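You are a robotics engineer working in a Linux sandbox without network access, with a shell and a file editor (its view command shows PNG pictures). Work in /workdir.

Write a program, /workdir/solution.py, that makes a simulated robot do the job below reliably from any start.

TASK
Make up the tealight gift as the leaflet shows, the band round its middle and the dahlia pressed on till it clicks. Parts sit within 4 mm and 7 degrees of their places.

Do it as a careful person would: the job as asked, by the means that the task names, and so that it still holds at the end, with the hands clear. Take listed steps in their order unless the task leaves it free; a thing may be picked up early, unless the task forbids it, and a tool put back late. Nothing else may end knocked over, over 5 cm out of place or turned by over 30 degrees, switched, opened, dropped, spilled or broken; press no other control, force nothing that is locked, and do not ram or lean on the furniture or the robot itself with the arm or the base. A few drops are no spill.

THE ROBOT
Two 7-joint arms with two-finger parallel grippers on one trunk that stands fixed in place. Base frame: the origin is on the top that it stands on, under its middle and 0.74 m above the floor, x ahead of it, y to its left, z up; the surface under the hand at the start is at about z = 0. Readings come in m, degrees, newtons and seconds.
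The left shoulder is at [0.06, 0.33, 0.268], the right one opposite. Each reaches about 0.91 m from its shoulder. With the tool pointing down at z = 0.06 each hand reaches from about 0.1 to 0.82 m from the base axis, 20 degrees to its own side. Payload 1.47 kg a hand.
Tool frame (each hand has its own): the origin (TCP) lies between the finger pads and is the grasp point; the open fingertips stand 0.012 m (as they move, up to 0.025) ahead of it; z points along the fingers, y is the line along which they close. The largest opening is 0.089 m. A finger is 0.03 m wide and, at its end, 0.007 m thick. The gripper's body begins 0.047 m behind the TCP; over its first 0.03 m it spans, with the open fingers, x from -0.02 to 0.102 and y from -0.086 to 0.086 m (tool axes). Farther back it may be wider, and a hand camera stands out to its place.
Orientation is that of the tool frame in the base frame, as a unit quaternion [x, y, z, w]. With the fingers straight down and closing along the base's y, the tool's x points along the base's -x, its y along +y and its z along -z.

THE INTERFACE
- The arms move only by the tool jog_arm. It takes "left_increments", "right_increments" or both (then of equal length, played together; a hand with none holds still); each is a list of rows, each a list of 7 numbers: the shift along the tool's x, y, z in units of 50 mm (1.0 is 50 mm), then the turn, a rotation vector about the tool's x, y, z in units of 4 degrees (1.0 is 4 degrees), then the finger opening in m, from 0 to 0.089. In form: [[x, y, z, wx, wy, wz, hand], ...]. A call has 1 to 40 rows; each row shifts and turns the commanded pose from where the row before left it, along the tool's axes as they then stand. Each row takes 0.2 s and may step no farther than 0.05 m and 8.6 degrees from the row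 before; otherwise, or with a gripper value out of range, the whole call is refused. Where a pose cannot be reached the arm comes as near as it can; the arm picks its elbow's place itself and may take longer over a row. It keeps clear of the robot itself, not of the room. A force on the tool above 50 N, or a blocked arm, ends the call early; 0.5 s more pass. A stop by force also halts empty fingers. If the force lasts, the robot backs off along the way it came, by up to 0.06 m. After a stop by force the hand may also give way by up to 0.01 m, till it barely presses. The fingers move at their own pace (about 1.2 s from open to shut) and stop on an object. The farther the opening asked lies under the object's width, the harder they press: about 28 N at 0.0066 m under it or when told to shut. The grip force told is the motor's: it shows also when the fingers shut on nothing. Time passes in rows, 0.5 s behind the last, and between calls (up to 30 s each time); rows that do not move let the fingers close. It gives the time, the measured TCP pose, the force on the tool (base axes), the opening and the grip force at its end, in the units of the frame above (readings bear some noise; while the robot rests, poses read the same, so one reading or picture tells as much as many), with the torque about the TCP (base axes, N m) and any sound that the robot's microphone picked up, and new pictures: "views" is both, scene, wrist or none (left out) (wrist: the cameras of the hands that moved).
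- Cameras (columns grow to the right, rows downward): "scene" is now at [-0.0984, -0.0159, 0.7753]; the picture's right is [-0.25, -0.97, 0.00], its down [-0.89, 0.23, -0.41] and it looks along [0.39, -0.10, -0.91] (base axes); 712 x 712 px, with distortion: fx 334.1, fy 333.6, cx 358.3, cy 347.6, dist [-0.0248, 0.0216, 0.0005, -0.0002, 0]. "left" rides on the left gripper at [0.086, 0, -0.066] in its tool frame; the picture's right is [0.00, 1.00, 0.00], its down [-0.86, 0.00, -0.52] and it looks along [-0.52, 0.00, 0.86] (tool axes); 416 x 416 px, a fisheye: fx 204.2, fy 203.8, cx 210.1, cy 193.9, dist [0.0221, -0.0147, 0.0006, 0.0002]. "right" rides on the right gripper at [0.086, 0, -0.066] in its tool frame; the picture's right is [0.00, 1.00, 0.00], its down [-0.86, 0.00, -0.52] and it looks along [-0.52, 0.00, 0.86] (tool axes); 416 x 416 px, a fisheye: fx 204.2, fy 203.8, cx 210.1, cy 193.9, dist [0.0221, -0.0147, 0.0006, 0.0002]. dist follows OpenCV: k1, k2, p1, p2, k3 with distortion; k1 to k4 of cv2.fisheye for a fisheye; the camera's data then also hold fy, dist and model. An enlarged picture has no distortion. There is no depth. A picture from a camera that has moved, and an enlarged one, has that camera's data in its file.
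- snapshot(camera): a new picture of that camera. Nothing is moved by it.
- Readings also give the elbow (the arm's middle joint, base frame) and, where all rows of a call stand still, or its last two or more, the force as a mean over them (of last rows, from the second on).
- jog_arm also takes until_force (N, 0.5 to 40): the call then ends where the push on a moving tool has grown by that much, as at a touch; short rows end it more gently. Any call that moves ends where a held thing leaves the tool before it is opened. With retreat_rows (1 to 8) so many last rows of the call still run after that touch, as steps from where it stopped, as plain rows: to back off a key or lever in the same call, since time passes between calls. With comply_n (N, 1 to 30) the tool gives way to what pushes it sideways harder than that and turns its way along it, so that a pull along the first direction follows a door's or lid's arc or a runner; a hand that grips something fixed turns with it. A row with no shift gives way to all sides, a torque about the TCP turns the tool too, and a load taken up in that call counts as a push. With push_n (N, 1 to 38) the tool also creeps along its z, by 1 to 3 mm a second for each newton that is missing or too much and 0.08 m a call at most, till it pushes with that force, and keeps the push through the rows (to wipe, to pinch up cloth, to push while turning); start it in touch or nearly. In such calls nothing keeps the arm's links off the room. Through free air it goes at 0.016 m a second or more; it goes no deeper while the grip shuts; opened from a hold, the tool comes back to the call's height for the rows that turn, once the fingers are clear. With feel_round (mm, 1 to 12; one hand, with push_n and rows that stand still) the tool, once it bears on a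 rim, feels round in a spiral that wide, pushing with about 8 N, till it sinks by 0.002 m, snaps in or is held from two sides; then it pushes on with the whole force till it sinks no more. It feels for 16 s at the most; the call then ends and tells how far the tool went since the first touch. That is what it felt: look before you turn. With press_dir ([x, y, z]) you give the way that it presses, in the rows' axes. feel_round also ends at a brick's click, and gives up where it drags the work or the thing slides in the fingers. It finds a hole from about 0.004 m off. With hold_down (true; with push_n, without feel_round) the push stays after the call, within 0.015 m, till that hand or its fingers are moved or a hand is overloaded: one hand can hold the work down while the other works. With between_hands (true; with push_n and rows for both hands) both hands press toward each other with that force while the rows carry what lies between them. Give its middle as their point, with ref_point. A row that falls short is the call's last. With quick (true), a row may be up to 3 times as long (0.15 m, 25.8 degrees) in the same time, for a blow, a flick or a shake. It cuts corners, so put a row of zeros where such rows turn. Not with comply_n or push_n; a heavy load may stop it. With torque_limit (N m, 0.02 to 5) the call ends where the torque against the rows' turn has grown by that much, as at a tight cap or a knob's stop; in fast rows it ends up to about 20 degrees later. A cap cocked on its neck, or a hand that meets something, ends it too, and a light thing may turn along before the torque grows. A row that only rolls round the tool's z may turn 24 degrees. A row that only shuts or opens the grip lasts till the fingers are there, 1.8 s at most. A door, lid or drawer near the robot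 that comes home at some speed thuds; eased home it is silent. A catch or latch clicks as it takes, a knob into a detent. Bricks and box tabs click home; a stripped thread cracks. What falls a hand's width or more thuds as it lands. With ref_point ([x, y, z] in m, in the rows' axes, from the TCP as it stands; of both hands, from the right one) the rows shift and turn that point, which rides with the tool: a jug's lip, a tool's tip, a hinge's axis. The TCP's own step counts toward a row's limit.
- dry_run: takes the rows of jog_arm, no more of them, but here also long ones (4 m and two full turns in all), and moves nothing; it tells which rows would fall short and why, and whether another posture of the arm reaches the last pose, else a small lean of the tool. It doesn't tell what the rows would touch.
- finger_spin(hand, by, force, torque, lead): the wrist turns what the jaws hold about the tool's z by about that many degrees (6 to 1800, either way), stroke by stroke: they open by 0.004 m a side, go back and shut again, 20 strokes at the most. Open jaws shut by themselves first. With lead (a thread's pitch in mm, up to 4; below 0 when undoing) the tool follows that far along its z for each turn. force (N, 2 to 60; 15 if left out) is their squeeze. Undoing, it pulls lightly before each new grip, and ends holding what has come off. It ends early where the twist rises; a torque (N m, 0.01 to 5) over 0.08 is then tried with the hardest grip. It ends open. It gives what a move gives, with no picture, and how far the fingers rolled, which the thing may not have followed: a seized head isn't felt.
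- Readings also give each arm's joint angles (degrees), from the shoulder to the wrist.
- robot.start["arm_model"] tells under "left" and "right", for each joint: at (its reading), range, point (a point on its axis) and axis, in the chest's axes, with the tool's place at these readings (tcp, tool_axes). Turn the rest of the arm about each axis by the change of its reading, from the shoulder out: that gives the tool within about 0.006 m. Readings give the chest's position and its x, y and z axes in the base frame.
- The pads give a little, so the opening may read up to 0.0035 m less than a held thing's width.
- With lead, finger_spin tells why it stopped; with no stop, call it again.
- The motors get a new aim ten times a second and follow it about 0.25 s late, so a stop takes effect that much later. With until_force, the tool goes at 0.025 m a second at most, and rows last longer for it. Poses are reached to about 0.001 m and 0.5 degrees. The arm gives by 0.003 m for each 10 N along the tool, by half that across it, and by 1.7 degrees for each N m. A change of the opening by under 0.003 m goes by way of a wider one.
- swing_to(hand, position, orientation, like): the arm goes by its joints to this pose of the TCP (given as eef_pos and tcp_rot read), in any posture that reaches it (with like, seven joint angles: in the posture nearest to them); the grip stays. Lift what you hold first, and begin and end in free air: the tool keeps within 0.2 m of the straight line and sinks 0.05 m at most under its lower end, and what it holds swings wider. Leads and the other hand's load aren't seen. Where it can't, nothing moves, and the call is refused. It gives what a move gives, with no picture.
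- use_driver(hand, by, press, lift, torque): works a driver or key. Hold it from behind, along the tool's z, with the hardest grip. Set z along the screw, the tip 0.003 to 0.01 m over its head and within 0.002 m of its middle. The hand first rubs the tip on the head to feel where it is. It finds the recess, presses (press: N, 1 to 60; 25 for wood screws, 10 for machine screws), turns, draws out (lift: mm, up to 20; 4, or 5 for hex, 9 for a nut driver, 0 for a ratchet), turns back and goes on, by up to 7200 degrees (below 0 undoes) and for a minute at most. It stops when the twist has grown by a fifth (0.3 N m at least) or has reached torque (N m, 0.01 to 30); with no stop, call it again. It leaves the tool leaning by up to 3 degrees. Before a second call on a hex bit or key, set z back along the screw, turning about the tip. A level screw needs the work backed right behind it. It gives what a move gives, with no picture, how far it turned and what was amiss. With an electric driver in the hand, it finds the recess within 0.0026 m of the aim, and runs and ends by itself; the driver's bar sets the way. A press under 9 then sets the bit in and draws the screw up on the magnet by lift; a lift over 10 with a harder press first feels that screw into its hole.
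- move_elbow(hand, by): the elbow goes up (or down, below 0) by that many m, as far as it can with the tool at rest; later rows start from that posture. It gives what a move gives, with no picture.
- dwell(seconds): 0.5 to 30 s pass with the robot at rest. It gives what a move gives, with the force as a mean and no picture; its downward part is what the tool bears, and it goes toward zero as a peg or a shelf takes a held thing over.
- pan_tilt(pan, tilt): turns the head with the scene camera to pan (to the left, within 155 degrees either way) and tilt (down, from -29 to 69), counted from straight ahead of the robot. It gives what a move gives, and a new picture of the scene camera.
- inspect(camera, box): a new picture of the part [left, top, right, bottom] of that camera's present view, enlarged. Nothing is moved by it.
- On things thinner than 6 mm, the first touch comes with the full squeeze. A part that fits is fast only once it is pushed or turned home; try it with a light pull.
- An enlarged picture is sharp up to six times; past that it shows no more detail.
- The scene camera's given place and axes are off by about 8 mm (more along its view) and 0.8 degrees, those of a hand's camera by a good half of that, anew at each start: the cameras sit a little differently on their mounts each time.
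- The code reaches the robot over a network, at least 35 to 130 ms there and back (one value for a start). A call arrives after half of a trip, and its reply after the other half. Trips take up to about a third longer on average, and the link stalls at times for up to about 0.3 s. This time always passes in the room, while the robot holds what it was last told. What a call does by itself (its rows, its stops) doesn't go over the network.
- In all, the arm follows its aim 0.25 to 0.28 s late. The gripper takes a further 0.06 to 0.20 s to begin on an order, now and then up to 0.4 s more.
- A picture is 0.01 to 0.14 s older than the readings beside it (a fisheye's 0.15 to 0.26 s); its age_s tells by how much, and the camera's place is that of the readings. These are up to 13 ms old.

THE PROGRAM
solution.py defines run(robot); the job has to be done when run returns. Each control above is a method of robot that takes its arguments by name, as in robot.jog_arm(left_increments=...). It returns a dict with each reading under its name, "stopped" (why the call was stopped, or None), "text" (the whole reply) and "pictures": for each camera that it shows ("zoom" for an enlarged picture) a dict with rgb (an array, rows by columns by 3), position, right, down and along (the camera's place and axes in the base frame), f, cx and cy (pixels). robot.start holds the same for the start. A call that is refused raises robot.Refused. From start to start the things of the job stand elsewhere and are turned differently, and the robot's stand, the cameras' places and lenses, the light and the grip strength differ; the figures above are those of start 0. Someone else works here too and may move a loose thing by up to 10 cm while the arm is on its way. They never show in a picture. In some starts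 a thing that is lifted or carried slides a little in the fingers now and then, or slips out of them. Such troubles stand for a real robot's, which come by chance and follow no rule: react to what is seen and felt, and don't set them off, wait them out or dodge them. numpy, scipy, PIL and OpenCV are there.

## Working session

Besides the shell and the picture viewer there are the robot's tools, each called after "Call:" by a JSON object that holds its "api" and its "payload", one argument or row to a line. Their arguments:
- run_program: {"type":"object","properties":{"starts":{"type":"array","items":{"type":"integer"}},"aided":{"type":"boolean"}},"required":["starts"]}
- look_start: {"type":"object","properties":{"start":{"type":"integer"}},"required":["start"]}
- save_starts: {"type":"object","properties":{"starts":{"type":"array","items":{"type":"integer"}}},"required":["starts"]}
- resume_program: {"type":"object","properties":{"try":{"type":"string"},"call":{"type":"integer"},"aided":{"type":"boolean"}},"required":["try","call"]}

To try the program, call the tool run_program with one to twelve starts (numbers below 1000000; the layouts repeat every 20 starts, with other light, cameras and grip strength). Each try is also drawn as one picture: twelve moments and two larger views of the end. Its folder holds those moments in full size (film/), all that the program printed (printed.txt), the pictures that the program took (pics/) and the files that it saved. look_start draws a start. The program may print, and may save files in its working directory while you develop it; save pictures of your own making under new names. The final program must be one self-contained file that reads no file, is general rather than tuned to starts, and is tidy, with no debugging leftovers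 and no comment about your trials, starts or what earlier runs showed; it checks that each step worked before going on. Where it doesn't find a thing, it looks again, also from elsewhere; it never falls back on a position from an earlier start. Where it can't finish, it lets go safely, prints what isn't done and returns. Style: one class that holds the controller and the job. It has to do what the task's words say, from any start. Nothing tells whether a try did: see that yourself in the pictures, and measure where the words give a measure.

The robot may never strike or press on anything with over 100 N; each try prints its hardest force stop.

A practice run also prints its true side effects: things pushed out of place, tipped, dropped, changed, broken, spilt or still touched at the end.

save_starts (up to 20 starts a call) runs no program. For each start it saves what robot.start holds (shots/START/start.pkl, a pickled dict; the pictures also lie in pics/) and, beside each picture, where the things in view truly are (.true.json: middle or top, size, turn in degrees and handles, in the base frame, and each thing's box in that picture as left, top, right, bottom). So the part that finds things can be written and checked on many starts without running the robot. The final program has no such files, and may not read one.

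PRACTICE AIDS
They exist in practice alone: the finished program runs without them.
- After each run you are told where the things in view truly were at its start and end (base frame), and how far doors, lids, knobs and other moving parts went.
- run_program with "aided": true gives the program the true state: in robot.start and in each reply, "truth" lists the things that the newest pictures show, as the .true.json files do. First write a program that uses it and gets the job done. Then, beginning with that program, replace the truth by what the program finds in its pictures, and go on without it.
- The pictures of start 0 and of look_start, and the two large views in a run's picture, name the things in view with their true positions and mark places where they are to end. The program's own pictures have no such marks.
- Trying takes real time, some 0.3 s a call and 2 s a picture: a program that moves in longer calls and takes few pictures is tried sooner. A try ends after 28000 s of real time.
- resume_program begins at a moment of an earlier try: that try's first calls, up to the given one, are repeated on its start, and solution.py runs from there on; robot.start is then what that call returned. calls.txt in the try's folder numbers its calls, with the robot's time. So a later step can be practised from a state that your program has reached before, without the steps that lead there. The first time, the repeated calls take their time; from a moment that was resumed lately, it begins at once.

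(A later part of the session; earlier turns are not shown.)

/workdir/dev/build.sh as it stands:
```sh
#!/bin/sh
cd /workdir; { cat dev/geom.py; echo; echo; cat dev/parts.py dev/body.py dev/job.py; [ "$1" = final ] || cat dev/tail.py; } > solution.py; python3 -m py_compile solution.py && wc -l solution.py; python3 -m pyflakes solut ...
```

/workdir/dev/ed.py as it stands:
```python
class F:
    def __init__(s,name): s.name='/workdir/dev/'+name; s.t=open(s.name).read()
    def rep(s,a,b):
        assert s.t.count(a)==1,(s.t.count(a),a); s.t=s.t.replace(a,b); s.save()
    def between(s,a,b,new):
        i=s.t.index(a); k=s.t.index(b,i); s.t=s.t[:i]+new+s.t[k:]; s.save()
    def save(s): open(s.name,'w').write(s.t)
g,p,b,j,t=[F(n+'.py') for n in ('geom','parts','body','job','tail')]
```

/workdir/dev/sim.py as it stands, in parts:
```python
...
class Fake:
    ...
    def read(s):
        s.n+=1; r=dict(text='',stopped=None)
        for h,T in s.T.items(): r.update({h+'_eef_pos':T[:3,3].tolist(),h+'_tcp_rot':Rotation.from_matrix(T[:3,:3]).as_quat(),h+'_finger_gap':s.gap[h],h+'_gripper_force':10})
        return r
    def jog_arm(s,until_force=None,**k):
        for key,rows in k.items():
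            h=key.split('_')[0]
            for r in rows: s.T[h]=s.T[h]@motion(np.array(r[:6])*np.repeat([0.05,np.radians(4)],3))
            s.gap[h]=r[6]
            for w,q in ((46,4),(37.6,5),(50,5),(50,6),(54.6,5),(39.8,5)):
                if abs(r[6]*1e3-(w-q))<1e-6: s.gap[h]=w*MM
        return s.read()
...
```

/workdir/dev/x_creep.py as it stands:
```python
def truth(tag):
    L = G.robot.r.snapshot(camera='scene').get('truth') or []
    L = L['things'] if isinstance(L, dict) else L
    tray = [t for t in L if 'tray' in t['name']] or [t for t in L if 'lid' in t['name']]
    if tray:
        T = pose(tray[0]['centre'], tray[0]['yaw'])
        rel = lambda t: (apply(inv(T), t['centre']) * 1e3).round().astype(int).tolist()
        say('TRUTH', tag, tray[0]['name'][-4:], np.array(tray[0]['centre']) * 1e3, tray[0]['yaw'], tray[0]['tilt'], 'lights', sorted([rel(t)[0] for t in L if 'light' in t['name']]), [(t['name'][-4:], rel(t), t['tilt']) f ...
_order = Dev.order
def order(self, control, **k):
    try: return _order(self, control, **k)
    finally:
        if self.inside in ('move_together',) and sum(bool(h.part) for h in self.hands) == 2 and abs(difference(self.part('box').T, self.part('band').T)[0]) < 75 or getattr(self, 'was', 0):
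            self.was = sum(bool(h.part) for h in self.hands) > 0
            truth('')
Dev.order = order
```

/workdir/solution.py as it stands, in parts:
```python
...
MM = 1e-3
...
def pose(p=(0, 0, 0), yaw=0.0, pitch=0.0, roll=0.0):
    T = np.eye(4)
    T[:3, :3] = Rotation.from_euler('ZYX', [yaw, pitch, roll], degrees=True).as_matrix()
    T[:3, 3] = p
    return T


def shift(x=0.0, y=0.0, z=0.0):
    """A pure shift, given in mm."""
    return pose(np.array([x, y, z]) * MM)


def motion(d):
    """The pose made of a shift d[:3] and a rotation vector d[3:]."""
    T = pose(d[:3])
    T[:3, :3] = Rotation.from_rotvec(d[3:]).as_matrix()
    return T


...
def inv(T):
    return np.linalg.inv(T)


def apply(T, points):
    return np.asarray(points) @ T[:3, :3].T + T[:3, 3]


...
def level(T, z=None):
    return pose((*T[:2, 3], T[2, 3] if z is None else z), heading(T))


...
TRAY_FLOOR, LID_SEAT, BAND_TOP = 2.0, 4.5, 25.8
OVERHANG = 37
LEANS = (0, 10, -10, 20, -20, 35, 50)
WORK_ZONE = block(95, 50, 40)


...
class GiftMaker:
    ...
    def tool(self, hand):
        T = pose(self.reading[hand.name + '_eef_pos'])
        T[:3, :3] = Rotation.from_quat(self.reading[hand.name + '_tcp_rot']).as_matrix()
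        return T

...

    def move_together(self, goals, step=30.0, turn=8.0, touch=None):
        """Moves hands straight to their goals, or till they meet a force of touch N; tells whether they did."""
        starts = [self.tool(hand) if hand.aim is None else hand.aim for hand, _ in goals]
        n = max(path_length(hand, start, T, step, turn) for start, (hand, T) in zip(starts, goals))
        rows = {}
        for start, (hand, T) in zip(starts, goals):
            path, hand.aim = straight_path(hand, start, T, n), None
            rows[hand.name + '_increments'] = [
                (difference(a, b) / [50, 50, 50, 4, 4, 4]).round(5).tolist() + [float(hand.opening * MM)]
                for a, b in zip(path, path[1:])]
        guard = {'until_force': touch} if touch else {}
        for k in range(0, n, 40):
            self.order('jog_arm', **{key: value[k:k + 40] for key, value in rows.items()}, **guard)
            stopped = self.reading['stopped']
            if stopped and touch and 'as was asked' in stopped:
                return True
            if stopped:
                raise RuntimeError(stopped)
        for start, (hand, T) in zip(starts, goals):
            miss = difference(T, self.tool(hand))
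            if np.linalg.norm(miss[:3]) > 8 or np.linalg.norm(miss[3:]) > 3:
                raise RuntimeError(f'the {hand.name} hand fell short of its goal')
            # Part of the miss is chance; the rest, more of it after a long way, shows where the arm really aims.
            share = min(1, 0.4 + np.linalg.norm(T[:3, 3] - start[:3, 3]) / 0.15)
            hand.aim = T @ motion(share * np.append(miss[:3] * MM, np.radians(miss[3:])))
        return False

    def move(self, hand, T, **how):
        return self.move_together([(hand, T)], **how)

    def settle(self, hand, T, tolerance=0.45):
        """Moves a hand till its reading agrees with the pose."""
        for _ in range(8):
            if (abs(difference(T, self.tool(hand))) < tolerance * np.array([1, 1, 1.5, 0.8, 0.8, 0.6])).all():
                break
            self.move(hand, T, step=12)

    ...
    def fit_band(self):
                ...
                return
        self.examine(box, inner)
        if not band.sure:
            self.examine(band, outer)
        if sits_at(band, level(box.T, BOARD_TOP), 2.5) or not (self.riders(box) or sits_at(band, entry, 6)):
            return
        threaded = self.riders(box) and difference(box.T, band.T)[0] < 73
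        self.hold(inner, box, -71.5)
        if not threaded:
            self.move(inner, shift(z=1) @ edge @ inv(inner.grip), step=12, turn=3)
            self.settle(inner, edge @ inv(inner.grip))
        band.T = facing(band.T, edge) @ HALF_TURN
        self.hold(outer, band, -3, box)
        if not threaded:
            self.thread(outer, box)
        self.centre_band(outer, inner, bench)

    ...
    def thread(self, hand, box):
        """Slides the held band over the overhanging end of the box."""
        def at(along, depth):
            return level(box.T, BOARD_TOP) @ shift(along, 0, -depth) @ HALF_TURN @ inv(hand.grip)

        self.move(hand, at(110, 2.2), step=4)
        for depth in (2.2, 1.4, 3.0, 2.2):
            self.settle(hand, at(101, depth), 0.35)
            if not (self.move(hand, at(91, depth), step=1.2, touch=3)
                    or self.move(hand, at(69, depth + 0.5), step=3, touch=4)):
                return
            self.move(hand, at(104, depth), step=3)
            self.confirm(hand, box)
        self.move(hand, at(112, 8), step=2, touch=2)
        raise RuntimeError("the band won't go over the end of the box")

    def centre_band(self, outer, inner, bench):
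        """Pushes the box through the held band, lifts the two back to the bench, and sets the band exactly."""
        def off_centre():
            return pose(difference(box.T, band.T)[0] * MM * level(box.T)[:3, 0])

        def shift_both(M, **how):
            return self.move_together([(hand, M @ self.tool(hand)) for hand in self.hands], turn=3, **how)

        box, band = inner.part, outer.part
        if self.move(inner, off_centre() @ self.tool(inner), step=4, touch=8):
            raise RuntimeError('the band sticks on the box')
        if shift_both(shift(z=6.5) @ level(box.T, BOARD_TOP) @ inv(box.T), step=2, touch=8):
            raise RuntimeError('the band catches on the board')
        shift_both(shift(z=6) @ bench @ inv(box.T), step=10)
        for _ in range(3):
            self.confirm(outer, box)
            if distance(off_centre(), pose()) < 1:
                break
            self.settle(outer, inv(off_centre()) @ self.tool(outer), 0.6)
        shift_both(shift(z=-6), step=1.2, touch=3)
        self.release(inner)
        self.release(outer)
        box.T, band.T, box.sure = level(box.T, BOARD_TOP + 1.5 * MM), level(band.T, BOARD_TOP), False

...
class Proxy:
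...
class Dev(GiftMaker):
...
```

```bash
cd /workdir; for s in 26 35 38 36 39 21; do grep "TRUTH" runs/030_start$s/log.txt | sed -e 's/  */ /g;s/TRUTH tray//' | cut -c1-220 | head -5; echo; done
```

```text
[332 411s]  [ 317. -331. 18.] -89.0 0 lights [-60, -21, 17, 59] [(' lid', [0, 0, 4], 1), ('band', [68, 0, 3], 0)] [[-0.8, 1.0, -0.2], [-1.2, -0.9, 0.3]]
[333 415s]  [ 317. -398. 18.] -89.0 0 lights [-61, -22, 15, 56] [(' lid', [0, 0, 4], 0), ('band', [1, 1, 3], 0)] [[-0.3, 1.6, -1.5], [0.3, -0.6, 1.0]]
[334 416s]  [ 317. -398. 23.] -89.0 0 lights [-61, -22, 15, 56] [(' lid', [0, 0, 4], 0), ('band', [1, 0, 3], 0)] [[0.1, 0.4, -1.5], [-0.5, -0.5, -0.5]]
[335 423s]  [ 313. -121. 22.] -89.0 0 lights [-60, -22, 16, 57] [(' lid', [1, 0, 5], 0), ('band', [0, 0, 4], 0)] [[-2.2, 1.9, -1.4], [0.3, -1.6, 1.2]]
[336 424s]  [ 313. -121. 22.] -89.0 0 lights [-60, -22, 16, 57] [(' lid', [1, 0, 5], 0), ('band', [0, -1, 4], 0)] [[-1.5, 0.5, -2.6], [0.9, -1.0, 1.0]]

[326 411s]  [327. 342. 18.] -90.0 0 lights [-60, -20, 21, 60] [(' lid', [0, 0, 4], 0), ('band', [-67, -1, 3], 0)] [[-0.7, 0.2, 0.0], [0.3, -0.1, 0.2]]
[327 416s]  [327. 410. 18.] -90.0 1 lights [-57, -17, 23, 61] [(' lid', [0, -1, 4], 0), ('band', [1, -1, 3], 0)] [[0.1, 0.3, 0.9], [-1.1, -0.8, -0.1]]
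[328 417s]  [326. 410. 23.] -90.0 0 lights [-57, -17, 23, 61] [(' lid', [0, 0, 5], 0), ('band', [1, 0, 4], 0)] [[0.4, -0.6, 0.2], [-0.2, 0.7, -1.5]]
[329 425s]  [328. 12. 22.] -90.0 1 lights [-57, -17, 23, 61] [(' lid', [0, -1, 4], 1), ('band', [3, 0, 3], 1)] [[-0.5, 0.7, -0.5], [0.3, 0.4, -1.2]]
[330 428s]  [328. -78. 22.] -90.0 1 lights [-57, -17, 23, 61] [(' lid', [0, 0, 4], 1), ('band', [3, 0, 3], 1)] [[0.0, -0.1, -0.9], [-0.2, -0.5, -0.2]]

[341 422s]  [315. 293. 18.] 90.0 0 lights [-59, -21, 17, 59] [(' lid', [1, 0, 4], 0), ('band', [70, 0, 4], 0)] [[1.0, 0.4, -0.3], [-0.4, -0.1, -0.4]]
[342 426s]  [316. 362. 18.] 90.0 0 lights [-59, -21, 16, 57] [(' lid', [1, 0, 4], 0), ('band', [1, 0, 4], 0)] [[0.9, 0.2, -1.2], [-0.3, -0.4, 0.2]]
[343 428s]  [317. 362. 24.] 90.0 0 lights [-59, -21, 16, 57] [(' lid', [0, 1, 5], 1), ('band', [1, 1, 4], 0)] [[-0.4, 0.7, -0.6], [0.0, 0.0, -1.4]]
[344 436s]  [313. 1. 23.] 90.0 0 lights [-59, -21, 16, 57] [(' lid', [0, 0, 5], 0), ('band', [1, 0, 4], 0)] [[0.4, 0.0, -0.7], [0.0, 0.7, -0.9]]
[345 437s]  [313. 1. 24.] 90.0 0 lights [-59, -21, 16, 57] [(' lid', [1, 0, 4], 0), ('band', [1, 0, 3], 0)] [[-0.1, -0.1, 0.8], [-0.2, -0.5, -0.6]]

[317 422s]  [366. 281. 18.] -89.0 0 lights [-60, -20, 19, 60] [(' lid', [0, -1, 3], 0), ('band', [-67, 0, 3], 0)] [[0.5, -0.4, 0.1], [0.5, -0.6, 1.2]]
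[318 426s]  [365. 349. 18.] -89.0 0 lights [-60, -20, 19, 60] [(' lid', [-1, -1, 3], 0), ('band', [1, 0, 3], 0)] [[0.3, -1.0, -0.1], [0.2, -2.6, 3.9]]
[319 428s]  [364. 350. 23.] -89.0 0 lights [-60, -20, 19, 60] [(' lid', [0, 0, 4], 0), ('band', [1, 0, 4], 0)] [[-0.1, -0.1, -2.2], [-0.6, -0.1, 0.6]]
[320 436s]  [369. -48. 25.] -89.0 2 lights [-60, -20, 20, 60] [(' lid', [0, -1, 3], 2), ('band', [2, 0, 4], 0)] [[-0.2, -0.3, -4.2], [-0.5, -0.6, 2.6]]
[321 438s]  [ 370. -119. 26.] -89.0 3 lights [-60, -21, 19, 59] [(' lid', [-1, -1, 3], 3), ('band', [1, 0, 3], 0)] [[0.0, -0.3, -5.2], [-0.3, 0.6, 4.4]]

[324 396s]  [300. 294. 18.] 90.0 0 lights [-60, -20, 22, 61] [(' lid', [0, 0, 3], 0), ('band', [69, 0, 3], 0)] [[0.0, -0.2, -0.5], [-0.6, -0.3, 0.6]]
[325 401s]  [299. 362. 18.] 90.0 0 lights [-60, -20, 21, 60] [(' lid', [1, 0, 3], 0), ('band', [2, -1, 3], 0)] [[-0.1, -0.1, 0.6], [1.0, -2.2, 1.2]]
[326 402s]  [300. 363. 23.] 90.0 0 lights [-60, -20, 21, 60] [(' lid', [1, 1, 4], 0), ('band', [1, 0, 3], 0)] [[-0.1, -0.4, -0.3], [0.1, 0.3, 1.0]]
[327 409s]  [300. 60. 23.] 90.0 0 lights [-60, -20, 21, 60] [(' lid', [0, 0, 4], 0), ('band', [1, 0, 4], 0)] [[0.0, -0.3, -0.1], [0.1, 0.8, 0.0]]
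[328 410s]  [300. 61. 23.] 90.0 0 lights [-61, -21, 20, 59] [(' lid', [-1, 0, 4], 0), ('band', [0, 0, 4], 0)] [[0.6, 0.2, -0.6], [0.4, 0.5, -0.8]]

[348 422s]  [303. 211. 18.] 89.0 0 lights [-61, -22, 17, 59] [(' lid', [0, 0, 3], 0), ('band', [68, -1, 2], 0)] [[-0.9, 0.4, 0.9], [0.1, 0.5, 1.0]]
[349 426s]  [304. 278. 18.] 89.0 0 lights [-60, -22, 18, 60] [(' lid', [1, 0, 3], 0), ('band', [2, 0, 2], 1)] [[-2.0, 1.5, 0.0], [0.8, -3.7, 3.4]]
[350 428s]  [304. 278. 22.] 89.0 0 lights [-61, -22, 18, 60] [(' lid', [0, 0, 3], 0), ('band', [2, 0, 3], 1)] [[-3.4, -0.9, -0.2], [2.5, 0.8, -0.9]]
[351 434s]  [300. -1. 24.] 89.0 0 lights [-60, -21, 18, 60] [(' lid', [0, 0, 4], 1), ('band', [2, 0, 3], 1)] [[0.5, -0.1, -1.1], [0.3, 0.5, 0.5]]
[352 435s]  [300. -1. 24.] 89.0 0 lights [-60, -22, 18, 60] [(' lid', [0, 1, 4], 1), ('band', [1, 0, 3], 1)] [[-0.7, 0.2, -1.4], [0.2, -0.3, -0.2]]
```

```bash
cd /workdir; sed -n '330,337p' runs/030_start26/calls.txt | cut -c1-160; sed -n '/^30[5-9] /p;/^31[0-9] /p;/^32[0-9] /p;/^33[0-6] /p' runs/030_start26/trace.txt | cut -c1-110| sed -e 's/  */ /g'
cat > dev/x_slide.py <<'EOF'
VARIANT = dict(inner=0, outer=0, step=4, touch=8, n=2)
def truth(tag=''):
    L = G.robot.r.snapshot(camera='scene')['truth']; L = L['things'] if isinstance(L, dict) else L
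    tray = [t for t in L if 'tray' in t['name']]; T = pose(tray[0]['centre'], tray[0]['yaw']); rel = lambda t: (apply(inv(T), t['centre']) * 1e3).round().astype(int)
    print(tag, round(tray[0]['centre'][1] * 1e3), 't', tray[0]['tilt'], 'lights', sorted(int(rel(t)[0]) for t in L if 'light' in t['name']), [(int(rel(t)[2]), t['tilt']) for t in L if t['name'][-4:] in ('band', ' lid')], [G.reading[h + '_ft_force'][1:] for h in ('left', 'right')], 'STOP' * bool(G.reading['stopped']))
def run(robot):
    global G
    G = Dev(Proxy(robot)); V = VARIANT
    inner, outer = sorted(G.hands, key=G.finger_gap); inner.opening, outer.opening = 44, 49.6
    a, b = shift(z=V['inner']) @ G.tool(inner), shift(z=V['outer']) @ G.tool(outer); truth()
    if V['inner']: G.settle(inner, a)
    if V['outer']: G.settle(outer, b)
    for k in range(V['n']):
        for T in (shift(y=68 * outer.side) @ a, a):
            G.move(inner, T, step=V['step'], touch=V['touch']); truth()
EOF
dev/build.sh; cat dev/x_slide.py >> solution.py
```

```text
330 406.4 s jog_arm
331 408.7 s jog_arm
332 410.9 s jog_arm
333 410.9 s snapshot
334 415.1 s jog_arm
335 415.2 s snapshot
336 416.4 s jog_arm
337 416.4 s snapshot
305 jog_arm l 1 [314.8 -47.8 65.9] [-89.6 -16.3 -0.2] F [-0.1, 0.5, -0.9] g 67.7 0.1 [ 64 8 -8 142 32 2
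306 jog_arm l 5 [313.8 -47.9 40.7] [-89.8 -15.7 0.2] F [0.4, -0.4, 0.2] g 67.7 0.0 [ 63 13 -6 141 37 16
307 jog_arm l 1 [314.1 -46.9 41.1] [-89.8 -15.8 0.3] F [0.4, -0.3, 0.7] g 50.2 16.4 [ 63 12 -6 141 37 1
308 jog_arm l 18 [ 316. -259.3 41.9] [-89.3 -16. 0.3] F [-0.5, 0.0, 0.0] g 50.2 17.0 [ 76 39 -12 100 2
309 jog_arm l 1 [ 315.4 -257.4 41.1] [-89.6 -15.7 -0.1] F [-0.5, -0.9, -0.1] g 50.2 17.2 [ 76 39 -12 100 
310 jog_arm l 1 [ 314.3 -257.9 41.4] [-89.4 -15.6 -0.1] F [0.1, -0.2, 0.2] g 50.2 16.9 [ 76 39 -12 99 27
311 jog_arm l 1 [ 314.2 -258. 41.4] [-89.6 -15.7 -0.1] F [1.0, 0.9, -0.1] g 50.2 16.5 [ 76 39 -12 99 27
312 jog_arm l 1 [ 315.5 -258.5 41.1] [-89.2 -15.7 -0.2] F [0.0, 0.4, -0.2] g 50.2 16.9 [ 76 39 -12 99 27
313 swing_to r 0 [ 318. -447.8 159.5] [ 90.7 -16.3 -0.1] F [-1.3, 0.2, 0.0] g 73.0 0.0 [-28 -25 -7 152 12
314 jog_arm r 3 [ 316.1 -448.3 92.7] [ 90.9 -15.8 0.1] F [-0.1, 0.5, -0.1] g 73.0 0.1 [-26 -16 -7 157 15
318 jog_arm r 4 [ 318.2 -446.7 55.8] [ 90.9 -15.8 0.1] F [-0.2, 0.3, 0.5] g 73.0 0.0 [-25 -9 -8 159 19 
319 jog_arm r 5 [ 318.5 -447.4 30.7] [ 90.9 -15.8 0.1] F [0.1, 0.7, 0.8] g 73.0 0.2 [-24 -4 -8 159 23 
320 jog_arm r 1 [ 317.3 -447.3 30.7] [ 90.9 -15.8 0. ] F [0.5, 0.4, -0.9] g 73.0 0.1 [-24 -4 -8 159 23 
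321 jog_arm r 1 [ 317.3 -447.3 30.6] [ 90.9 -15.8 0. ] F [0.2, 0.3, 0.2] g 54.4 14.1 [-24 -4 -8 159 23 
322 jog_arm r 2 [ 318.6 -442.9 36.2] [ 91. -15.9 0.1] F [0.6, -0.7, -0.5] g 54.4 13.8 [-23 -5 -7 159 2
323 jog_arm r 1 [ 318.9 -434. 35.4] [ 90.9 -15.8 0. ] F [0.2, -0.5, 0.2] g 54.4 13.7 [-22 -6 -6 160 23
324 jog_arm r 1 [ 318.9 -434.3 36.3] [ 90.7 -15.8 -0.3] F [0.5, 0.2, -0.2] g 54.4 13.4 [-23 -6 -7 160 23
325 jog_arm r 1 [ 319.1 -434.6 36.7] [ 90.7 -15.8 -0.3] F [-1.6, -0.4, -0.4] g 54.4 13.5 [-23 -6 -7 160 
326 jog_arm r 1 [ 319.1 -434.5 36.7] [ 90.7 -15.8 -0.3] F [0.1, 0.0, -0.2] g 54.4 13.8 [-23 -6 -7 160 23
327 jog_arm r 1 [ 318.8 -434.4 35.3] [ 90.7 -15.8 -0.3] F [0.2, 0.7, 0.7] g 54.4 13.7 [-22 -6 -7 160 23 
328 jog_arm r 1 [ 319. -434.3 36.4] [ 90.6 -15.9 0.3] F [-0.5, -0.2, 0.1] g 54.4 13.1 [-23 -6 -6 160 2
329 jog_arm r 1 [ 318.9 -435.6 36.4] [ 90.6 -15.9 0.3] F [0.1, 0.1, 0.0] g 54.4 13.3 [-23 -6 -7 160 22 
330 jog_arm r 1 [ 317.8 -434.5 36.3] [ 90.7 -15.8 -0.3] F [0.5, -0.2, 0.3] g 54.4 13.3 [-23 -6 -7 161 23
331 jog_arm r 9 [ 317.8 -425.1 36.2] [ 90.8 -15.8 -0.2] F [-1.0, 0.4, -0.5] g 54.4 13.6 [-22 -7 -6 162 2
332 jog_arm r 8 [ 317.5 -402.7 36.2] [ 90.8 -15.8 -0.2] F [-1.2, -0.9, 0.3] g 54.4 13.2 [-20 -9 -4 164 2
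333 jog_arm l 18 [ 316. -326.2 42.4] [-89.2 -15.7 -0.2] F [-0.3, 1.6, -1.5] g 50.2 16.3 [ 77 50 -13 80 
334 jog_arm l 3 [ 315.8 -325.9 47.4] [-89.2 -15.8 -0.1] F [0.1, 0.4, -1.5] g 50.2 16.1 [ 77 49 -13 80 24
334 jog_arm r 3 [ 317.5 -402.4 42.1] [ 90.7 -15.8 -0.3] F [-0.5, -0.5, -0.5] g 54.4 13.5 [-20 -10 -4 164 
335 jog_arm l 28 [312.3 -49.5 46.9] [-89.4 -15.7 0. ] F [-2.2, 1.9, -1.4] g 50.2 16.1 [ 66 12 -9 141 36 
335 jog_arm r 28 [ 312.7 -124.6 41.1] [ 90.8 -15.8 -0.2] F [0.3, -1.6, 1.2] g 54.4 13.6 [ 12 -6 27 162 5
1574 solution.py
```

Call:
{"api": "resume_program", "payload": {
  "try": "030_start26",
  "call": 332,
  "aided": true
}}

```text
start 26: the program ran to its end; ended at 422 s after 9 calls; force stops 0; side effects: slim lid is still touched; slim band is still touched; picture: runs/031_start26/film.png
truly, at the start (base frame, m): slim card tray middle [0.461, -0.197, 0.018], turned -67.0 degrees; peach tealight middle [0.25, 0.095, 0.017], turned -134.0 degrees; ivory tealight middle [0.205, 0.208, 0.017], turned 20.0 degrees; ivory tealight middle [0.418, 0.241, 0.017], turned 125.0 degrees; peach tealight middle [0.271, 0.18, 0.017], turned -56.0 degrees; slim flowered lid middle [0.4, 0.028, 0.016], turned -79.0 degrees; ribbon band middle [0.244, 0.0, 0.023], turned 138.0 degrees; paper dahlia middle [0.325, -0.258, 0.016], turned 123.0 degrees; leaflet middle [0.634, 0.0, 0.133], turned -90.0 degrees; black project board middle [0.353, 0.011, 0.004], turned -89.0 degrees
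truly, at the end (base frame, m): slim card tray middle [0.316, -0.331, 0.018], turned -89.0 degrees; peach tealight middle [0.316, -0.39, 0.019], turned -133.0 degrees; ivory tealight middle [0.318, -0.348, 0.019], turned 20.0 degrees; ivory tealight middle [0.316, -0.311, 0.019], turned 126.0 degrees; peach tealight middle [0.317, -0.273, 0.019], turned -55.0 degrees; slim flowered lid middle [0.316, -0.33, 0.022], turned -89.0 degrees; ribbon band middle [0.318, -0.398, 0.021], turned 91.0 degrees; paper dahlia middle [0.416, -0.167, 0.016], turned 120.0 degrees; black project board middle [0.353, 0.011, 0.004], turned -89.0 degrees; leaflet middle [0.634, 0.0, 0.133], turned -90.0 degrees
 -330 t 0 lights [-59, -20, 18, 60] [(3, 0), (3, 1)] [[0.1, 0.1], [0.3, -0.2]] 
 -396 t 0 lights [-60, -21, 16, 58] [(4, 0), (3, 1)] [[0.4, -1.1], [0.4, -1.0]] 
 -331 t 0 lights [-58, -20, 18, 59] [(4, 0), (3, 0)] [[-0.2, 0.1], [0.4, 0.3]] 
 -398 t 0 lights [-59, -21, 16, 58] [(3, 0), (3, 1)] [[0.0, 0.0], [-0.3, -1.1]] 
 -331 t 0 lights [-58, -20, 17, 59] [(4, 0), (3, 1)] [[-0.5, 1.6], [-0.8, 0.0]]
```

```bash
cd /workdir; python3 - <<'EOF'
s=open('dev/x_slide.py').read()
s=s[:s.index("def run(robot):")]+'''def run(robot):
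    global G
    G = Dev(Proxy(robot))
    inner, outer = sorted(G.hands, key=G.finger_gap); inner.opening, outer.opening = 44, 49.6
    a0, b0 = G.tool(inner), G.tool(outer); truth()
    for di, do, step, touch in VARIANT:
        print('variant', di, do, step, touch)
        a, b = shift(z=di) @ a0, shift(z=do) @ b0
        G.settle(inner, a); G.settle(outer, b); truth(' start')
        for k in range(2):
            for T in (shift(y=68 * outer.side) @ a, a):
                G.move(inner, T, step=step, touch=touch); truth()
'''
s='VARIANT = [(0, -1.3, 4, 12), (-1, -1.3, 4, 12), (-1, 0, 4, 12), (0, 0, 12, None), (0, 0, 1.7, 12), (0, -2.2, 4, 12)]\n'+s.split('\n',1)[1]
open('dev/x_slide.py','w').write(s)
EOF
dev/build.sh; cat dev/x_slide.py >> solution.py
```

```text
1574 solution.py
```

Call:
{"api": "resume_program", "payload": {
  "try": "030_start26",
  "call": 332,
  "aided": true
}}

```text
start 26: the program ran to its end; ended at 546 s after 100 calls; force stops 0; side effects: slim lid is still touched; slim band is still touched; picture: runs/032_start26/film.png
truly, at the start (base frame, m): slim card tray middle [0.461, -0.197, 0.018], turned -67.0 degrees; peach tealight middle [0.25, 0.095, 0.017], turned -134.0 degrees; ivory tealight middle [0.205, 0.208, 0.017], turned 20.0 degrees; ivory tealight middle [0.418, 0.241, 0.017], turned 125.0 degrees; peach tealight middle [0.271, 0.18, 0.017], turned -56.0 degrees; slim flowered lid middle [0.4, 0.028, 0.016], turned -79.0 degrees; ribbon band middle [0.244, 0.0, 0.023], turned 138.0 degrees; paper dahlia middle [0.325, -0.258, 0.016], turned 123.0 degrees; leaflet middle [0.634, 0.0, 0.133], turned -90.0 degrees; black project board middle [0.353, 0.011, 0.004], turned -89.0 degrees
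truly, at the end (base frame, m): slim card tray middle [0.318, -0.333, 0.018], turned -90.0 degrees; slim flowered lid middle [0.317, -0.332, 0.021], turned -90.0 degrees; ribbon band middle [0.317, -0.396, 0.02], turned 91.0 degrees; paper dahlia middle [0.416, -0.167, 0.016], turned 120.0 degrees; black project board middle [0.353, 0.011, 0.004], turned -89.0 degrees; leaflet middle [0.634, 0.0, 0.133], turned -90.0 degrees
 -330 t 0 lights [] [(3, 0), (3, 1)] [[0.1, 0.1], [0.3, -0.2]] 
variant 0 -1.3 4 12
 start -330 t 0 lights [] [(3, 0), (2, 1)] [[-0.6, -0.7], [1.0, 0.1]] 
 -397 t 1 lights [] [(4, 0), (3, 0)] [[1.1, -0.7], [-0.3, 0.8]] 
 -331 t 1 lights [] [(3, 1), (1, 0)] [[-1.1, 1.4], [0.2, 0.2]] 
 -397 t 1 lights [] [(4, 1), (3, 1)] [[1.7, 3.6], [-0.1, -0.1]] 
 -332 t 0 lights [] [(3, 0), (2, 0)] [[-2.2, 1.5], [0.2, 0.3]] 
variant -1 -1.3 4 12
 start -331 t 0 lights [] [(3, 0), (2, 1)] [[0.2, 2.7], [0.2, 0.5]] 
 -395 t 0 lights [] [(3, 0), (2, 1)] [[5.1, 5.8], [-1.1, 0.2]] 
 -336 t 0 lights [] [(3, 0), (2, 0)] [[-3.6, 3.5], [2.0, 0.3]] 
 -395 t 0 lights [] [(3, 0), (2, 1)] [[4.4, 7.4], [-0.8, 0.8]] 
 -335 t 0 lights [] [(3, 0), (2, 0)] [[-3.7, 2.9], [1.3, -0.1]] 
variant -1 0 4 12
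 start -331 t 0 lights [] [(3, 0), (3, 0)] [[0.3, 6.4], [0.4, 0.8]] 
 -396 t 0 lights [] [(3, 0), (3, 0)] [[3.6, 7.2], [-0.6, 1.0]] 
 -335 t 0 lights [] [(3, 0), (3, 1)] [[-3.5, 4.9], [0.6, -0.3]] 
 -395 t 0 lights [] [(3, 0), (3, 0)] [[3.7, 6.3], [-0.2, 0.5]] 
 -334 t 0 lights [] [(3, 0), (3, 0)] [[-2.9, 4.9], [0.2, -1.3]] 
variant 0 0 12 None
 start -330 t 0 lights [] [(4, 0), (3, 0)] [[0.7, -1.8], [-0.7, 2.2]] 
 -398 t 1 lights [] [(4, 1), (3, 0)] [[0.9, -2.7], [-1.0, 0.3]] 
 -334 t 0 lights [] [(4, 1), (3, 0)] [[-1.3, 1.3], [-0.6, -0.5]] 
 -396 t 0 lights [] [(3, 0), (3, 0)] [[1.9, 3.5], [-1.1, -0.2]] 
 -333 t 0 lights [] [(3, 0), (3, 0)] [[0.4, 1.5], [0.9, -0.2]] 
variant 0 0 1.7 12
 start -331 t 0 lights [] [(4, 0), (3, 0)] [[0.5, -0.3], [0.1, 0.4]] 
 -399 t 0 lights [] [(4, 0), (3, 0)] [[-0.6, 0.1], [-0.2, 0.2]] 
 -331 t 0 lights [] [(4, 0), (3, 0)] [[-0.8, -0.4], [0.2, 0.5]] 
 -397 t 0 lights [] [(4, 0), (3, 0)] [[1.4, -1.1], [-1.5, -0.1]] 
 -333 t 0 lights [] [(4, 0), (3, 0)] [[-0.1, 0.4], [-0.6, -0.9]] 
variant 0 -2.2 4 12
 start -332 t 0 lights [] [(3, 0), (2, 0)] [[-1.1, -0.4], [2.0, 6.4]] 
 -394 t 0 lights [] [(3, 0), (2, 0)] [[5.6, 1.9], [-2.4, 5.4]] 
 -385 t 2 lights [] [(3, 2), (2, 0)] [[0.0, 0.3], [0.2, 1.6]] STOP
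 -400 t 2 lights [] [(3, 2), (3, 0)] [[1.5, 5.0], [-0.6, -0.4]] 
 -333 t 0 lights [] [(3, 0), (2, 0)] [[-2.9, 2.5], [0.6, 1.3]]
```

Call:
{"api": "resume_program", "payload": {
  "try": "030_start26",
  "call": 333,
  "aided": true
}}

```text
start 26: the program ran to its end; ended at 536 s after 84 calls; force stops 0; side effects: slim lid is still touched; slim band is still touched; picture: runs/033_start26/film.png
truly, at the start (base frame, m): slim card tray middle [0.461, -0.197, 0.018], turned -67.0 degrees; peach tealight middle [0.25, 0.095, 0.017], turned -134.0 degrees; ivory tealight middle [0.205, 0.208, 0.017], turned 20.0 degrees; ivory tealight middle [0.418, 0.241, 0.017], turned 125.0 degrees; peach tealight middle [0.271, 0.18, 0.017], turned -56.0 degrees; slim flowered lid middle [0.4, 0.028, 0.016], turned -79.0 degrees; ribbon band middle [0.244, 0.0, 0.023], turned 138.0 degrees; paper dahlia middle [0.325, -0.258, 0.016], turned 123.0 degrees; leaflet middle [0.634, 0.0, 0.133], turned -90.0 degrees; black project board middle [0.353, 0.011, 0.004], turned -89.0 degrees
truly, at the end (base frame, m): slim card tray middle [0.318, -0.335, 0.019], turned -90.0 degrees; slim flowered lid middle [0.318, -0.335, 0.022], turned -90.0 degrees; ribbon band middle [0.318, -0.397, 0.02], turned 91.0 degrees; paper dahlia middle [0.416, -0.167, 0.016], turned 120.0 degrees; black project board middle [0.353, 0.011, 0.004], turned -89.0 degrees; leaflet middle [0.634, 0.0, 0.133], turned -90.0 degrees
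 -330 t 0 lights [] [(3, 0), (3, 0)] [[0.2, 0.2], [0.3, -0.2]] 
variant 0 -1.3 4 12
 start -330 t 0 lights [] [(3, 0), (2, 1)] [[-0.6, -0.7], [1.0, 0.1]] 
 -397 t 0 lights [] [(3, 0), (2, 0)] [[0.5, 0.3], [0.2, -0.1]] 
 -331 t 0 lights [] [(4, 1), (2, 0)] [[-1.8, -0.2], [0.5, 1.0]] 
 -397 t 1 lights [] [(3, 1), (2, 1)] [[2.2, 3.2], [0.3, 0.3]] 
 -332 t 0 lights [] [(3, 0), (2, 0)] [[-2.2, 1.6], [1.1, 0.8]] 
variant -1 -1.3 4 12
 start -330 t 0 lights [] [(3, 0), (2, 0)] [[-0.4, 2.9], [0.0, 0.6]] 
 -395 t 0 lights [] [(3, 0), (2, 1)] [[3.2, 4.1], [-0.8, 0.2]] 
 -336 t 0 lights [] [(3, 0), (2, 0)] [[-3.5, 3.0], [1.9, 0.3]] 
 -394 t 0 lights [] [(3, 0), (2, 0)] [[2.6, 4.7], [0.1, -0.5]] 
 -335 t 0 lights [] [(3, 0), (2, 0)] [[-3.4, 4.6], [0.6, 0.1]] 
variant -1 0 4 12
 start -331 t 0 lights [] [(3, 0), (4, 0)] [[-1.0, 3.6], [0.5, -0.4]] 
 -394 t 0 lights [] [(3, 0), (3, 0)] [[3.7, 5.9], [0.0, -1.0]] 
 -332 t 0 lights [] [(4, 1), (3, 0)] [[-2.2, 2.8], [0.8, -1.1]] 
 -395 t 0 lights [] [(3, 0), (3, 1)] [[3.6, 5.9], [-0.3, -0.7]] 
 -335 t 0 lights [] [(3, 0), (4, 0)] [[-2.5, 3.7], [0.3, -0.5]] 
variant 0 0 12 None
 start -330 t 0 lights [] [(4, 0), (4, 0)] [[0.1, -0.5], [-0.5, -1.2]] 
 -397 t 0 lights [] [(5, 0), (4, 0)] [[0.7, -1.6], [-1.6, 0.6]] 
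 -332 t 0 lights [] [(4, 0), (3, 1)] [[1.0, 0.4], [0.3, -1.4]] 
 -399 t 0 lights [] [(4, 0), (3, 0)] [[0.8, -0.1], [-0.6, 0.4]] 
 -331 t 0 lights [] [(5, 1), (4, 0)] [[-0.6, -0.2], [-0.3, -0.9]] 
variant 0 0 1.7 12
 start -331 t 0 lights [] [(4, 0), (3, 0)] [[0.9, 0.7], [-0.7, -0.1]] 
 -398 t 0 lights [] [(3, 0), (3, 1)] [[3.5, 4.1], [-1.6, -0.6]] 
 -332 t 0 lights [] [(3, 0), (3, 0)] [[-0.4, 1.0], [-0.1, -0.7]] 
 -396 t 0 lights [] [(5, 0), (4, 0)] [[2.4, -0.8], [-1.6, 0.4]] 
 -332 t 0 lights [] [(5, 1), (3, 0)] [[-0.1, -0.1], [-0.6, 0.1]] 
variant 0 -2.2 4 12
 start -331 t 0 lights [] [(3, 0), (2, 0)] [[0.1, 1.7], [0.1, 1.9]] 
 -394 t 0 lights [] [(3, 0), (2, 0)] [[4.2, 0.7], [-1.9, 2.1]] 
 -335 t 0 lights [] [(3, 0), (2, 0)] [[-5.0, -2.0], [3.0, 4.4]] 
 -396 t 1 lights [] [(3, 1), (2, 0)] [[3.1, -3.7], [-2.1, 4.3]] 
 -335 t 2 lights [] [(3, 2), (1, 0)] [[-2.8, -0.9], [1.7, 2.6]]
```

```bash
cd /workdir; sed -i '1s/.*/VARIANT = [(0, 0, 4, 12), (0, -1.8, 4, 12), (-0.7, -1.8, 4, 12), (-1, 0, 4, 12), (0, 0, 15, None), (1, 0.5, 4, 12)]/' dev/x_slide.py; dev/build.sh; cat dev/x_slide.py >> solution.py
```

```text
1574 solution.py
```

Call:
{"api": "resume_program", "payload": {
  "try": "030_start35",
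  "call": 326,
  "aided": true
}}

```text
start 35: the program ran to its end; ended at 516 s after 96 calls; force stops 0; side effects: slim lid is still touched; slim band is still touched; picture: runs/034_start35/film.png
truly, at the start (base frame, m): slim card tray middle [0.229, -0.258, 0.018], turned -51.0 degrees; peach tealight middle [0.34, 0.067, 0.017], turned 139.0 degrees; ivory tealight middle [0.367, 0.173, 0.017], turned -38.0 degrees; ivory tealight middle [0.288, 0.354, 0.017], turned -126.0 degrees; peach tealight middle [0.203, 0.138, 0.017], turned -180.0 degrees; slim flowered lid middle [0.379, -0.043, 0.016], turned 12.0 degrees; ribbon band middle [0.212, -0.058, 0.023], turned 29.0 degrees; paper dahlia middle [0.387, -0.315, 0.016], turned -38.0 degrees; black project board middle [0.361, 0.0, 0.004], turned -90.0 degrees; leaflet middle [0.634, 0.0, 0.133], turned -90.0 degrees
truly, at the end (base frame, m): slim card tray middle [0.328, 0.343, 0.018], turned -90.0 degrees; peach tealight middle [0.328, 0.404, 0.019], turned 141.0 degrees; ivory tealight middle [0.329, 0.367, 0.019], turned -36.0 degrees; ivory tealight middle [0.327, 0.329, 0.019], turned -125.0 degrees; peach tealight middle [0.327, 0.292, 0.019], turned -179.0 degrees; slim flowered lid middle [0.328, 0.343, 0.023], turned 90.0 degrees; ribbon band middle [0.327, 0.409, 0.022], turned 90.0 degrees; paper dahlia middle [0.387, -0.315, 0.016], turned -38.0 degrees; black project board middle [0.361, 0.0, 0.004], turned -90.0 degrees; leaflet middle [0.634, 0.0, 0.133], turned -90.0 degrees
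60] [(4, 0), (3, 0)] [[0.0, 0.1], [-0.8, -0.7]] 
 410 t 1 lights [-58, -18, 22, 60] [(4, 0), (3, 0)] [[0.1, -0.1], [-1.0, -1.1]] 
 344 t 0 lights [-59, -19, 21, 59] [(4, 1), (3, 0)] [[-1.4, -0.2], [1.6, 0.3]] 
 410 t 1 lights [-59, -19, 21, 59] [(3, 1), (3, 0)] [[0.2, 0.3], [-0.9, 0.8]] 
 344 t 0 lights [-60, -20, 19, 57] [(5, 1), (3, 0)] [[0.1, 0.0], [-0.1, -0.4]] 
variant 0 -1.8 4 12
 start 342 t 1 lights [-60, -21, 19, 56] [(3, 1), (2, 0)] [[-2.1, 8.2], [0.3, -1.7]] 
 351 t 0 lights [-60, -20, 19, 57] [(3, 0), (2, 0)] [[0.1, 1.9], [0.4, 0.0]] STOP
 344 t 0 lights [-60, -20, 19, 57] [(4, 1), (2, 0)] [[-1.1, 1.9], [1.6, -0.9]] 
 408 t 1 lights [-60, -21, 19, 56] [(3, 1), (2, 0)] [[1.7, 1.1], [-1.6, -1.0]] 
 343 t 1 lights [-60, -21, 18, 56] [(3, 1), (1, 0)] [[0.2, 1.4], [2.3, 1.3]] 
variant -0.7 -1.8 4 12
 start 343 t 0 lights [-60, -21, 18, 56] [(3, 0), (2, 0)] [[1.5, 5.7], [-1.4, 0.7]] 
 405 t 0 lights [-60, -21, 18, 56] [(3, 0), (2, 0)] [[1.8, 5.8], [-7.4, 2.5]] 
 395 t 1 lights [-60, -21, 19, 56] [(3, 1), (2, 0)] [[0.6, 1.1], [-2.0, 2.5]] STOP
 410 t 1 lights [-59, -20, 19, 57] [(3, 1), (2, 0)] [[0.7, -0.2], [-2.4, 2.6]] 
 345 t 0 lights [-60, -20, 19, 56] [(3, 0), (2, 0)] [[-1.1, 1.2], [4.2, 1.3]] 
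variant -1 0 4 12
 start 343 t 0 lights [-60, -20, 19, 57] [(3, 0), (3, 0)] [[-1.0, 0.3], [0.3, 2.7]] 
 409 t 0 lights [-59, -20, 19, 57] [(3, 0), (3, 0)] [[1.2, -0.5], [-1.4, 1.6]] 
 343 t 0 lights [-59, -20, 19, 57] [(3, 1), (3, 0)] [[-1.0, 0.4], [1.5, 2.3]] 
 410 t 1 lights [-59, -20, 19, 56] [(4, 1), (3, 0)] [[0.0, -0.8], [-1.0, 0.0]] 
 344 t 0 lights [-59, -20, 18, 56] [(4, 0), (3, 0)] [[0.8, -0.2], [-0.4, -0.4]] 
variant 0 0 15 None
 start 343 t 0 lights [-60, -21, 17, 55] [(4, 0), (3, 0)] [[-0.4, 1.7], [-0.2, -0.7]] 
 410 t 1 lights [-60, -21, 17, 55] [(4, 0), (3, 0)] [[1.0, 0.0], [-0.4, -0.2]] 
 344 t 0 lights [-60, -21, 18, 56] [(4, 1), (3, 0)] [[0.4, -0.1], [-0.1, 0.7]] 
 410 t 1 lights [-60, -20, 18, 56] [(4, 1), (3, 0)] [[1.1, 0.5], [-0.2, -0.5]] 
 344 t 0 lights [-60, -21, 18, 55] [(4, 1), (3, 0)] [[1.2, -0.3], [0.9, 0.8]] 
variant 1 0.5 4 12
 start 343 t 0 lights [-61, -21, 17, 55] [(4, 1), (3, 0)] [[-0.9, -0.6], [0.4, 1.8]] 
 409 t 0 lights [-58, -20, 18, 55] [(5, 0), (4, 0)] [[-0.1, -0.3], [-0.5, -0.8]] 
 343 t 0 lights [-61, -22, 15, 53] [(5, 0), (3, 0)] [[0.7, 0.7], [0.1, -0.4]] 
 409 t 0 lights [-58, -21, 17, 54] [(5, 1), (4, 0)] [[1.1, 1.3], [-1.2, -1.3]] 
 343 t 0 lights [-61, -24, 14, 51] [(5, 1), (4, 0)] [[-0.8, -0.5], [1.9, -0.5]]
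```

```bash
cd /workdir; cat > /tmp/e.py <<'EOF'
exec(open('/workdir/dev/ed.py').read())
j.rep('''    def move_together(self, goals, step=30.0, turn=8.0, touch=None):
        """Moves hands straight to their goals, or till they meet a force of touch N; tells whether they did."""
''','''    def move_together(self, goals, step=30.0, turn=8.0, touch=None, press=None):
        """Moves hands straight to their goals, or till they meet a force of touch N; tells whether they did.

        With press, the hand keeps pressing down with that force on the way.
        """
''')
j.rep('''        guard = {'until_force': touch} if touch else {}
''','''        guard = {'until_force': touch} if touch else {}
        if press:
            guard.update(push_n=press, press_dir=(-starts[0][2, :3]).tolist())
''')
j.rep('''            hand.aim = T @ motion(share * np.append(miss[:3] * MM, np.radians(miss[3:])))
''','''            hand.aim = None if press else T @ motion(share * np.append(miss[:3] * MM, np.radians(miss[3:])))
''')
x=F('x_slide.py')
x.between('VARIANT = [','def truth','VARIANT = [(0, 4, 2, None), (0, 12, 2, None), (0, 12, 1.2, None), (0, 4, 2, 10), (1, 12, None, None), (1, 4, None, 10)]\n')
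x.between('    for di, do, step, touch in VARIANT:','            for T in','''    for di, step, press, touch in VARIANT:
        print('variant', di, step, press, touch)
        a = shift(z=di) @ a0
        G.settle(inner, a); truth(' start')
        for k in range(2):
''')
x.rep("G.move(inner, T, step=step, touch=touch); truth()","""t = G.reading['t']
                try: G.move(inner, level(pose(), G.tool(inner)[2, 3] - T[2, 3]) @ T if press else T, step=step, touch=touch, press=press); truth(f"{G.reading['t'] - t:.1f}s dz{(G.tool(inner) - a0)[2, 3] * 1e3:.1f}")
                except Exception as e: print(str(e)[:200]); break""")
EOF
python3 /tmp/e.py; dev/build.sh; cat dev/x_slide.py >> solution.py
```

```text
1579 solution.py
```

Call:
{"api": "resume_program", "payload": {
  "try": "030_start38",
  "call": 341,
  "aided": true
}}

```text
start 38: the program ran to its end; ended at 498 s after 73 calls; force stops 0; side effects: slim lid is still touched; slim band is still touched; picture: runs/035_start38/film.png
truly, at the start (base frame, m): slim card tray middle [0.193, -0.28, 0.018], turned 101.0 degrees; peach tealight middle [0.193, 0.091, 0.017], turned -40.0 degrees; ivory tealight middle [0.237, 0.249, 0.017], turned -37.0 degrees; ivory tealight middle [0.433, 0.098, 0.017], turned -150.0 degrees; peach tealight middle [0.441, 0.193, 0.017], turned -12.0 degrees; slim flowered lid middle [0.219, -0.059, 0.016], turned -87.0 degrees; ribbon band middle [0.272, -0.297, 0.023], turned -153.0 degrees; paper dahlia middle [0.399, -0.058, 0.016], turned 104.0 degrees; black project board middle [0.347, -0.05, 0.004], turned -90.0 degrees; leaflet middle [0.634, -0.1, 0.133], turned -90.0 degrees
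truly, at the end (base frame, m): slim card tray middle [0.314, 0.296, 0.018], turned 90.0 degrees; peach tealight middle [0.316, 0.358, 0.019], turned -44.0 degrees; ivory tealight middle [0.314, 0.283, 0.019], turned -38.0 degrees; ivory tealight middle [0.315, 0.32, 0.019], turned -151.0 degrees; peach tealight middle [0.313, 0.245, 0.019], turned -17.0 degrees; slim flowered lid middle [0.315, 0.296, 0.023], turned -90.0 degrees; ribbon band middle [0.315, 0.365, 0.022], turned -90.0 degrees; paper dahlia middle [0.399, -0.058, 0.016], turned 104.0 degrees; black project board middle [0.347, -0.05, 0.004], turned -90.0 degrees; leaflet middle [0.634, -0.1, 0.133], turned -90.0 degrees
s [-58, -21, 17, 59] [(4, 0), (4, 0)] [[1.3, -0.8], [-0.7, 1.5]] 
4.0s dz-0.7 295 t 0 lights [-58, -21, 17, 60] [(4, 1), (4, 0)] [[-0.8, -0.5], [1.6, 2.3]] 
variant 0 12 2 None
 start 294 t 0 lights [-58, -21, 17, 59] [(4, 0), (4, 0)] [[0.3, 0.4], [-0.5, 0.3]] 
1.9s dz-0.7 362 t 0 lights [-58, -21, 17, 60] [(4, 0), (4, 0)] [[0.5, -1.4], [-1.2, 3.0]] 
1.8s dz-1.0 296 t 0 lights [-59, -21, 17, 60] [(4, 1), (4, 0)] [[-0.8, -0.7], [2.0, 2.2]] 
1.9s dz-0.8 361 t 0 lights [-59, -21, 18, 60] [(4, 0), (4, 0)] [[0.4, -0.9], [0.1, 1.2]] 
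1.8s dz-0.7 295 t 0 lights [-58, -20, 19, 61] [(4, 1), (4, 0)] [[-1.1, -1.1], [2.7, 1.9]] 
variant 0 12 1.2 None
 start 294 t 0 lights [-59, -21, 18, 61] [(4, 0), (4, 0)] [[0.1, 0.1], [0.0, -0.1]] 
1.9s dz-0.8 362 t 0 lights [-58, -20, 19, 61] [(4, 0), (4, 0)] [[-0.1, -0.7], [-0.9, 1.8]] 
1.8s dz-0.9 294 t 0 lights [-58, -20, 20, 62] [(4, 1), (4, 0)] [[-0.1, -0.4], [1.6, 1.7]] 
1.9s dz-0.6 362 t 0 lights [-59, -20, 19, 61] [(4, 0), (4, 0)] [[-0.1, -0.7], [-0.5, 0.0]] 
1.8s dz-0.7 295 t 0 lights [-58, -20, 19, 60] [(4, 1), (4, 0)] [[-0.5, -1.1], [1.3, 1.1]] 
variant 0 4 2 10
 start 294 t 0 lights [-58, -19, 19, 61] [(5, 1), (4, 0)] [[0.6, 0.3], [-0.9, -0.6]] 
4.1s dz-1.0 362 t 0 lights [-59, -20, 18, 60] [(4, 0), (4, 0)] [[0.4, -1.9], [-1.0, 2.2]] 
4.0s dz-1.1 295 t 0 lights [-59, -20, 18, 60] [(4, 0), (4, 0)] [[0.3, -1.0], [-0.5, 2.0]] 
4.3s dz-1.1 362 t 0 lights [-59, -20, 18, 59] [(4, 0), (4, 0)] [[0.8, -0.6], [-1.8, 2.0]] 
4.0s dz-0.7 295 t 0 lights [-58, -20, 19, 60] [(4, 1), (4, 0)] [[-0.3, 0.2], [1.5, 1.5]] 
variant 1 12 None None
 start 294 t 0 lights [-58, -20, 18, 59] [(5, 0), (4, 0)] [[1.4, 0.7], [-0.3, -0.8]] 
1.8s dz0.7 363 t 0 lights [-57, -20, 18, 60] [(4, 1), (4, 0)] [[0.3, -2.6], [0.2, -0.1]] 
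1.9s dz1.8 294 t 0 lights [-56, -18, 20, 60] [(5, 1), (4, 0)] [[0.4, 0.0], [-0.2, 0.3]] 
2.0s dz-0.5 362 t 0 lights [-56, -18, 20, 61] [(4, 0), (4, 0)] [[0.2, -0.5], [-0.5, 0.3]] 
1.9s dz1.0 294 t 0 lights [-56, -19, 20, 60] [(4, 1), (4, 0)] [[-1.3, -0.4], [0.5, 0.1]] 
variant 1 4 None 10
 start 295 t 0 lights [-57, -19, 19, 59] [(5, 1), (4, 0)] [[-0.3, -2.4], [-1.1, 0.3]] 
4.0s dz1.7 362 t 0 lights [-57, -19, 18, 57] [(5, 1), (4, 0)] [[0.0, 0.1], [-0.5, 0.2]] 
4.1s dz2.0 296 t 0 lights [-54, -16, 22, 60] [(6, 1), (4, 0)] [[-0.8, 0.2], [0.7, -0.1]] 
4.0s dz1.2 362 t 0 lights [-54, -17, 21, 58] [(5, 0), (4, 0)] [[-0.4, -0.3], [-0.1, 1.0]] 
4.1s dz2.5 296 t 0 lights [-51, -13, 24, 62] [(5, 1), (4, 0)] [[-0.2, 0.4], [0.8, -0.6]]
```

```bash
cd /workdir; cat > /tmp/e.py <<'EOF'
exec(open('/workdir/dev/ed.py').read())
j.rep('''        if not threaded:
            self.move(inner, shift(z=1) @ edge @ inv(inner.grip), step=12, turn=3)
            self.settle(inner, edge @ inv(inner.grip))
''','''        if not threaded:
            self.move(inner, edge @ inv(inner.grip), step=12, turn=3, press=STEADYING)
''')
j.rep("self.tool(inner), step=4, touch=8):","self.tool(inner), step=5, touch=10, press=STEADYING):")
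j.rep('''OVERHANG = 37
''','''OVERHANG = 37
# A box that slides without this push on its lid (N) rattles, and the tealights creep out of their places.
STEADYING = 2
''')
j.rep("at(69, depth + 0.5)","at(69, depth + 0.3)")
s=F('sim.py'); s.rep("def jog_arm(s,until_force=None,**k):","def jog_arm(s,until_force=None,push_n=None,press_dir=None,**k):")
x=F('x_creep.py'); x.t=x.t[:x.t.index('_order = Dev.order')]+'''def after(name):
    f = getattr(Dev, name)
    def g(self, *a, **k):
        r = f(self, *a, **k); truth(name); return r
    setattr(Dev, name, g)
for n in ('add_tealight', 'close_lid', 'hold', 'thread', 'centre_band'): after(n)
'''; x.save()
EOF
python3 /tmp/e.py; dev/build.sh; cat dev/x_creep.py >> solution.py
```

```text
1580 solution.py
```

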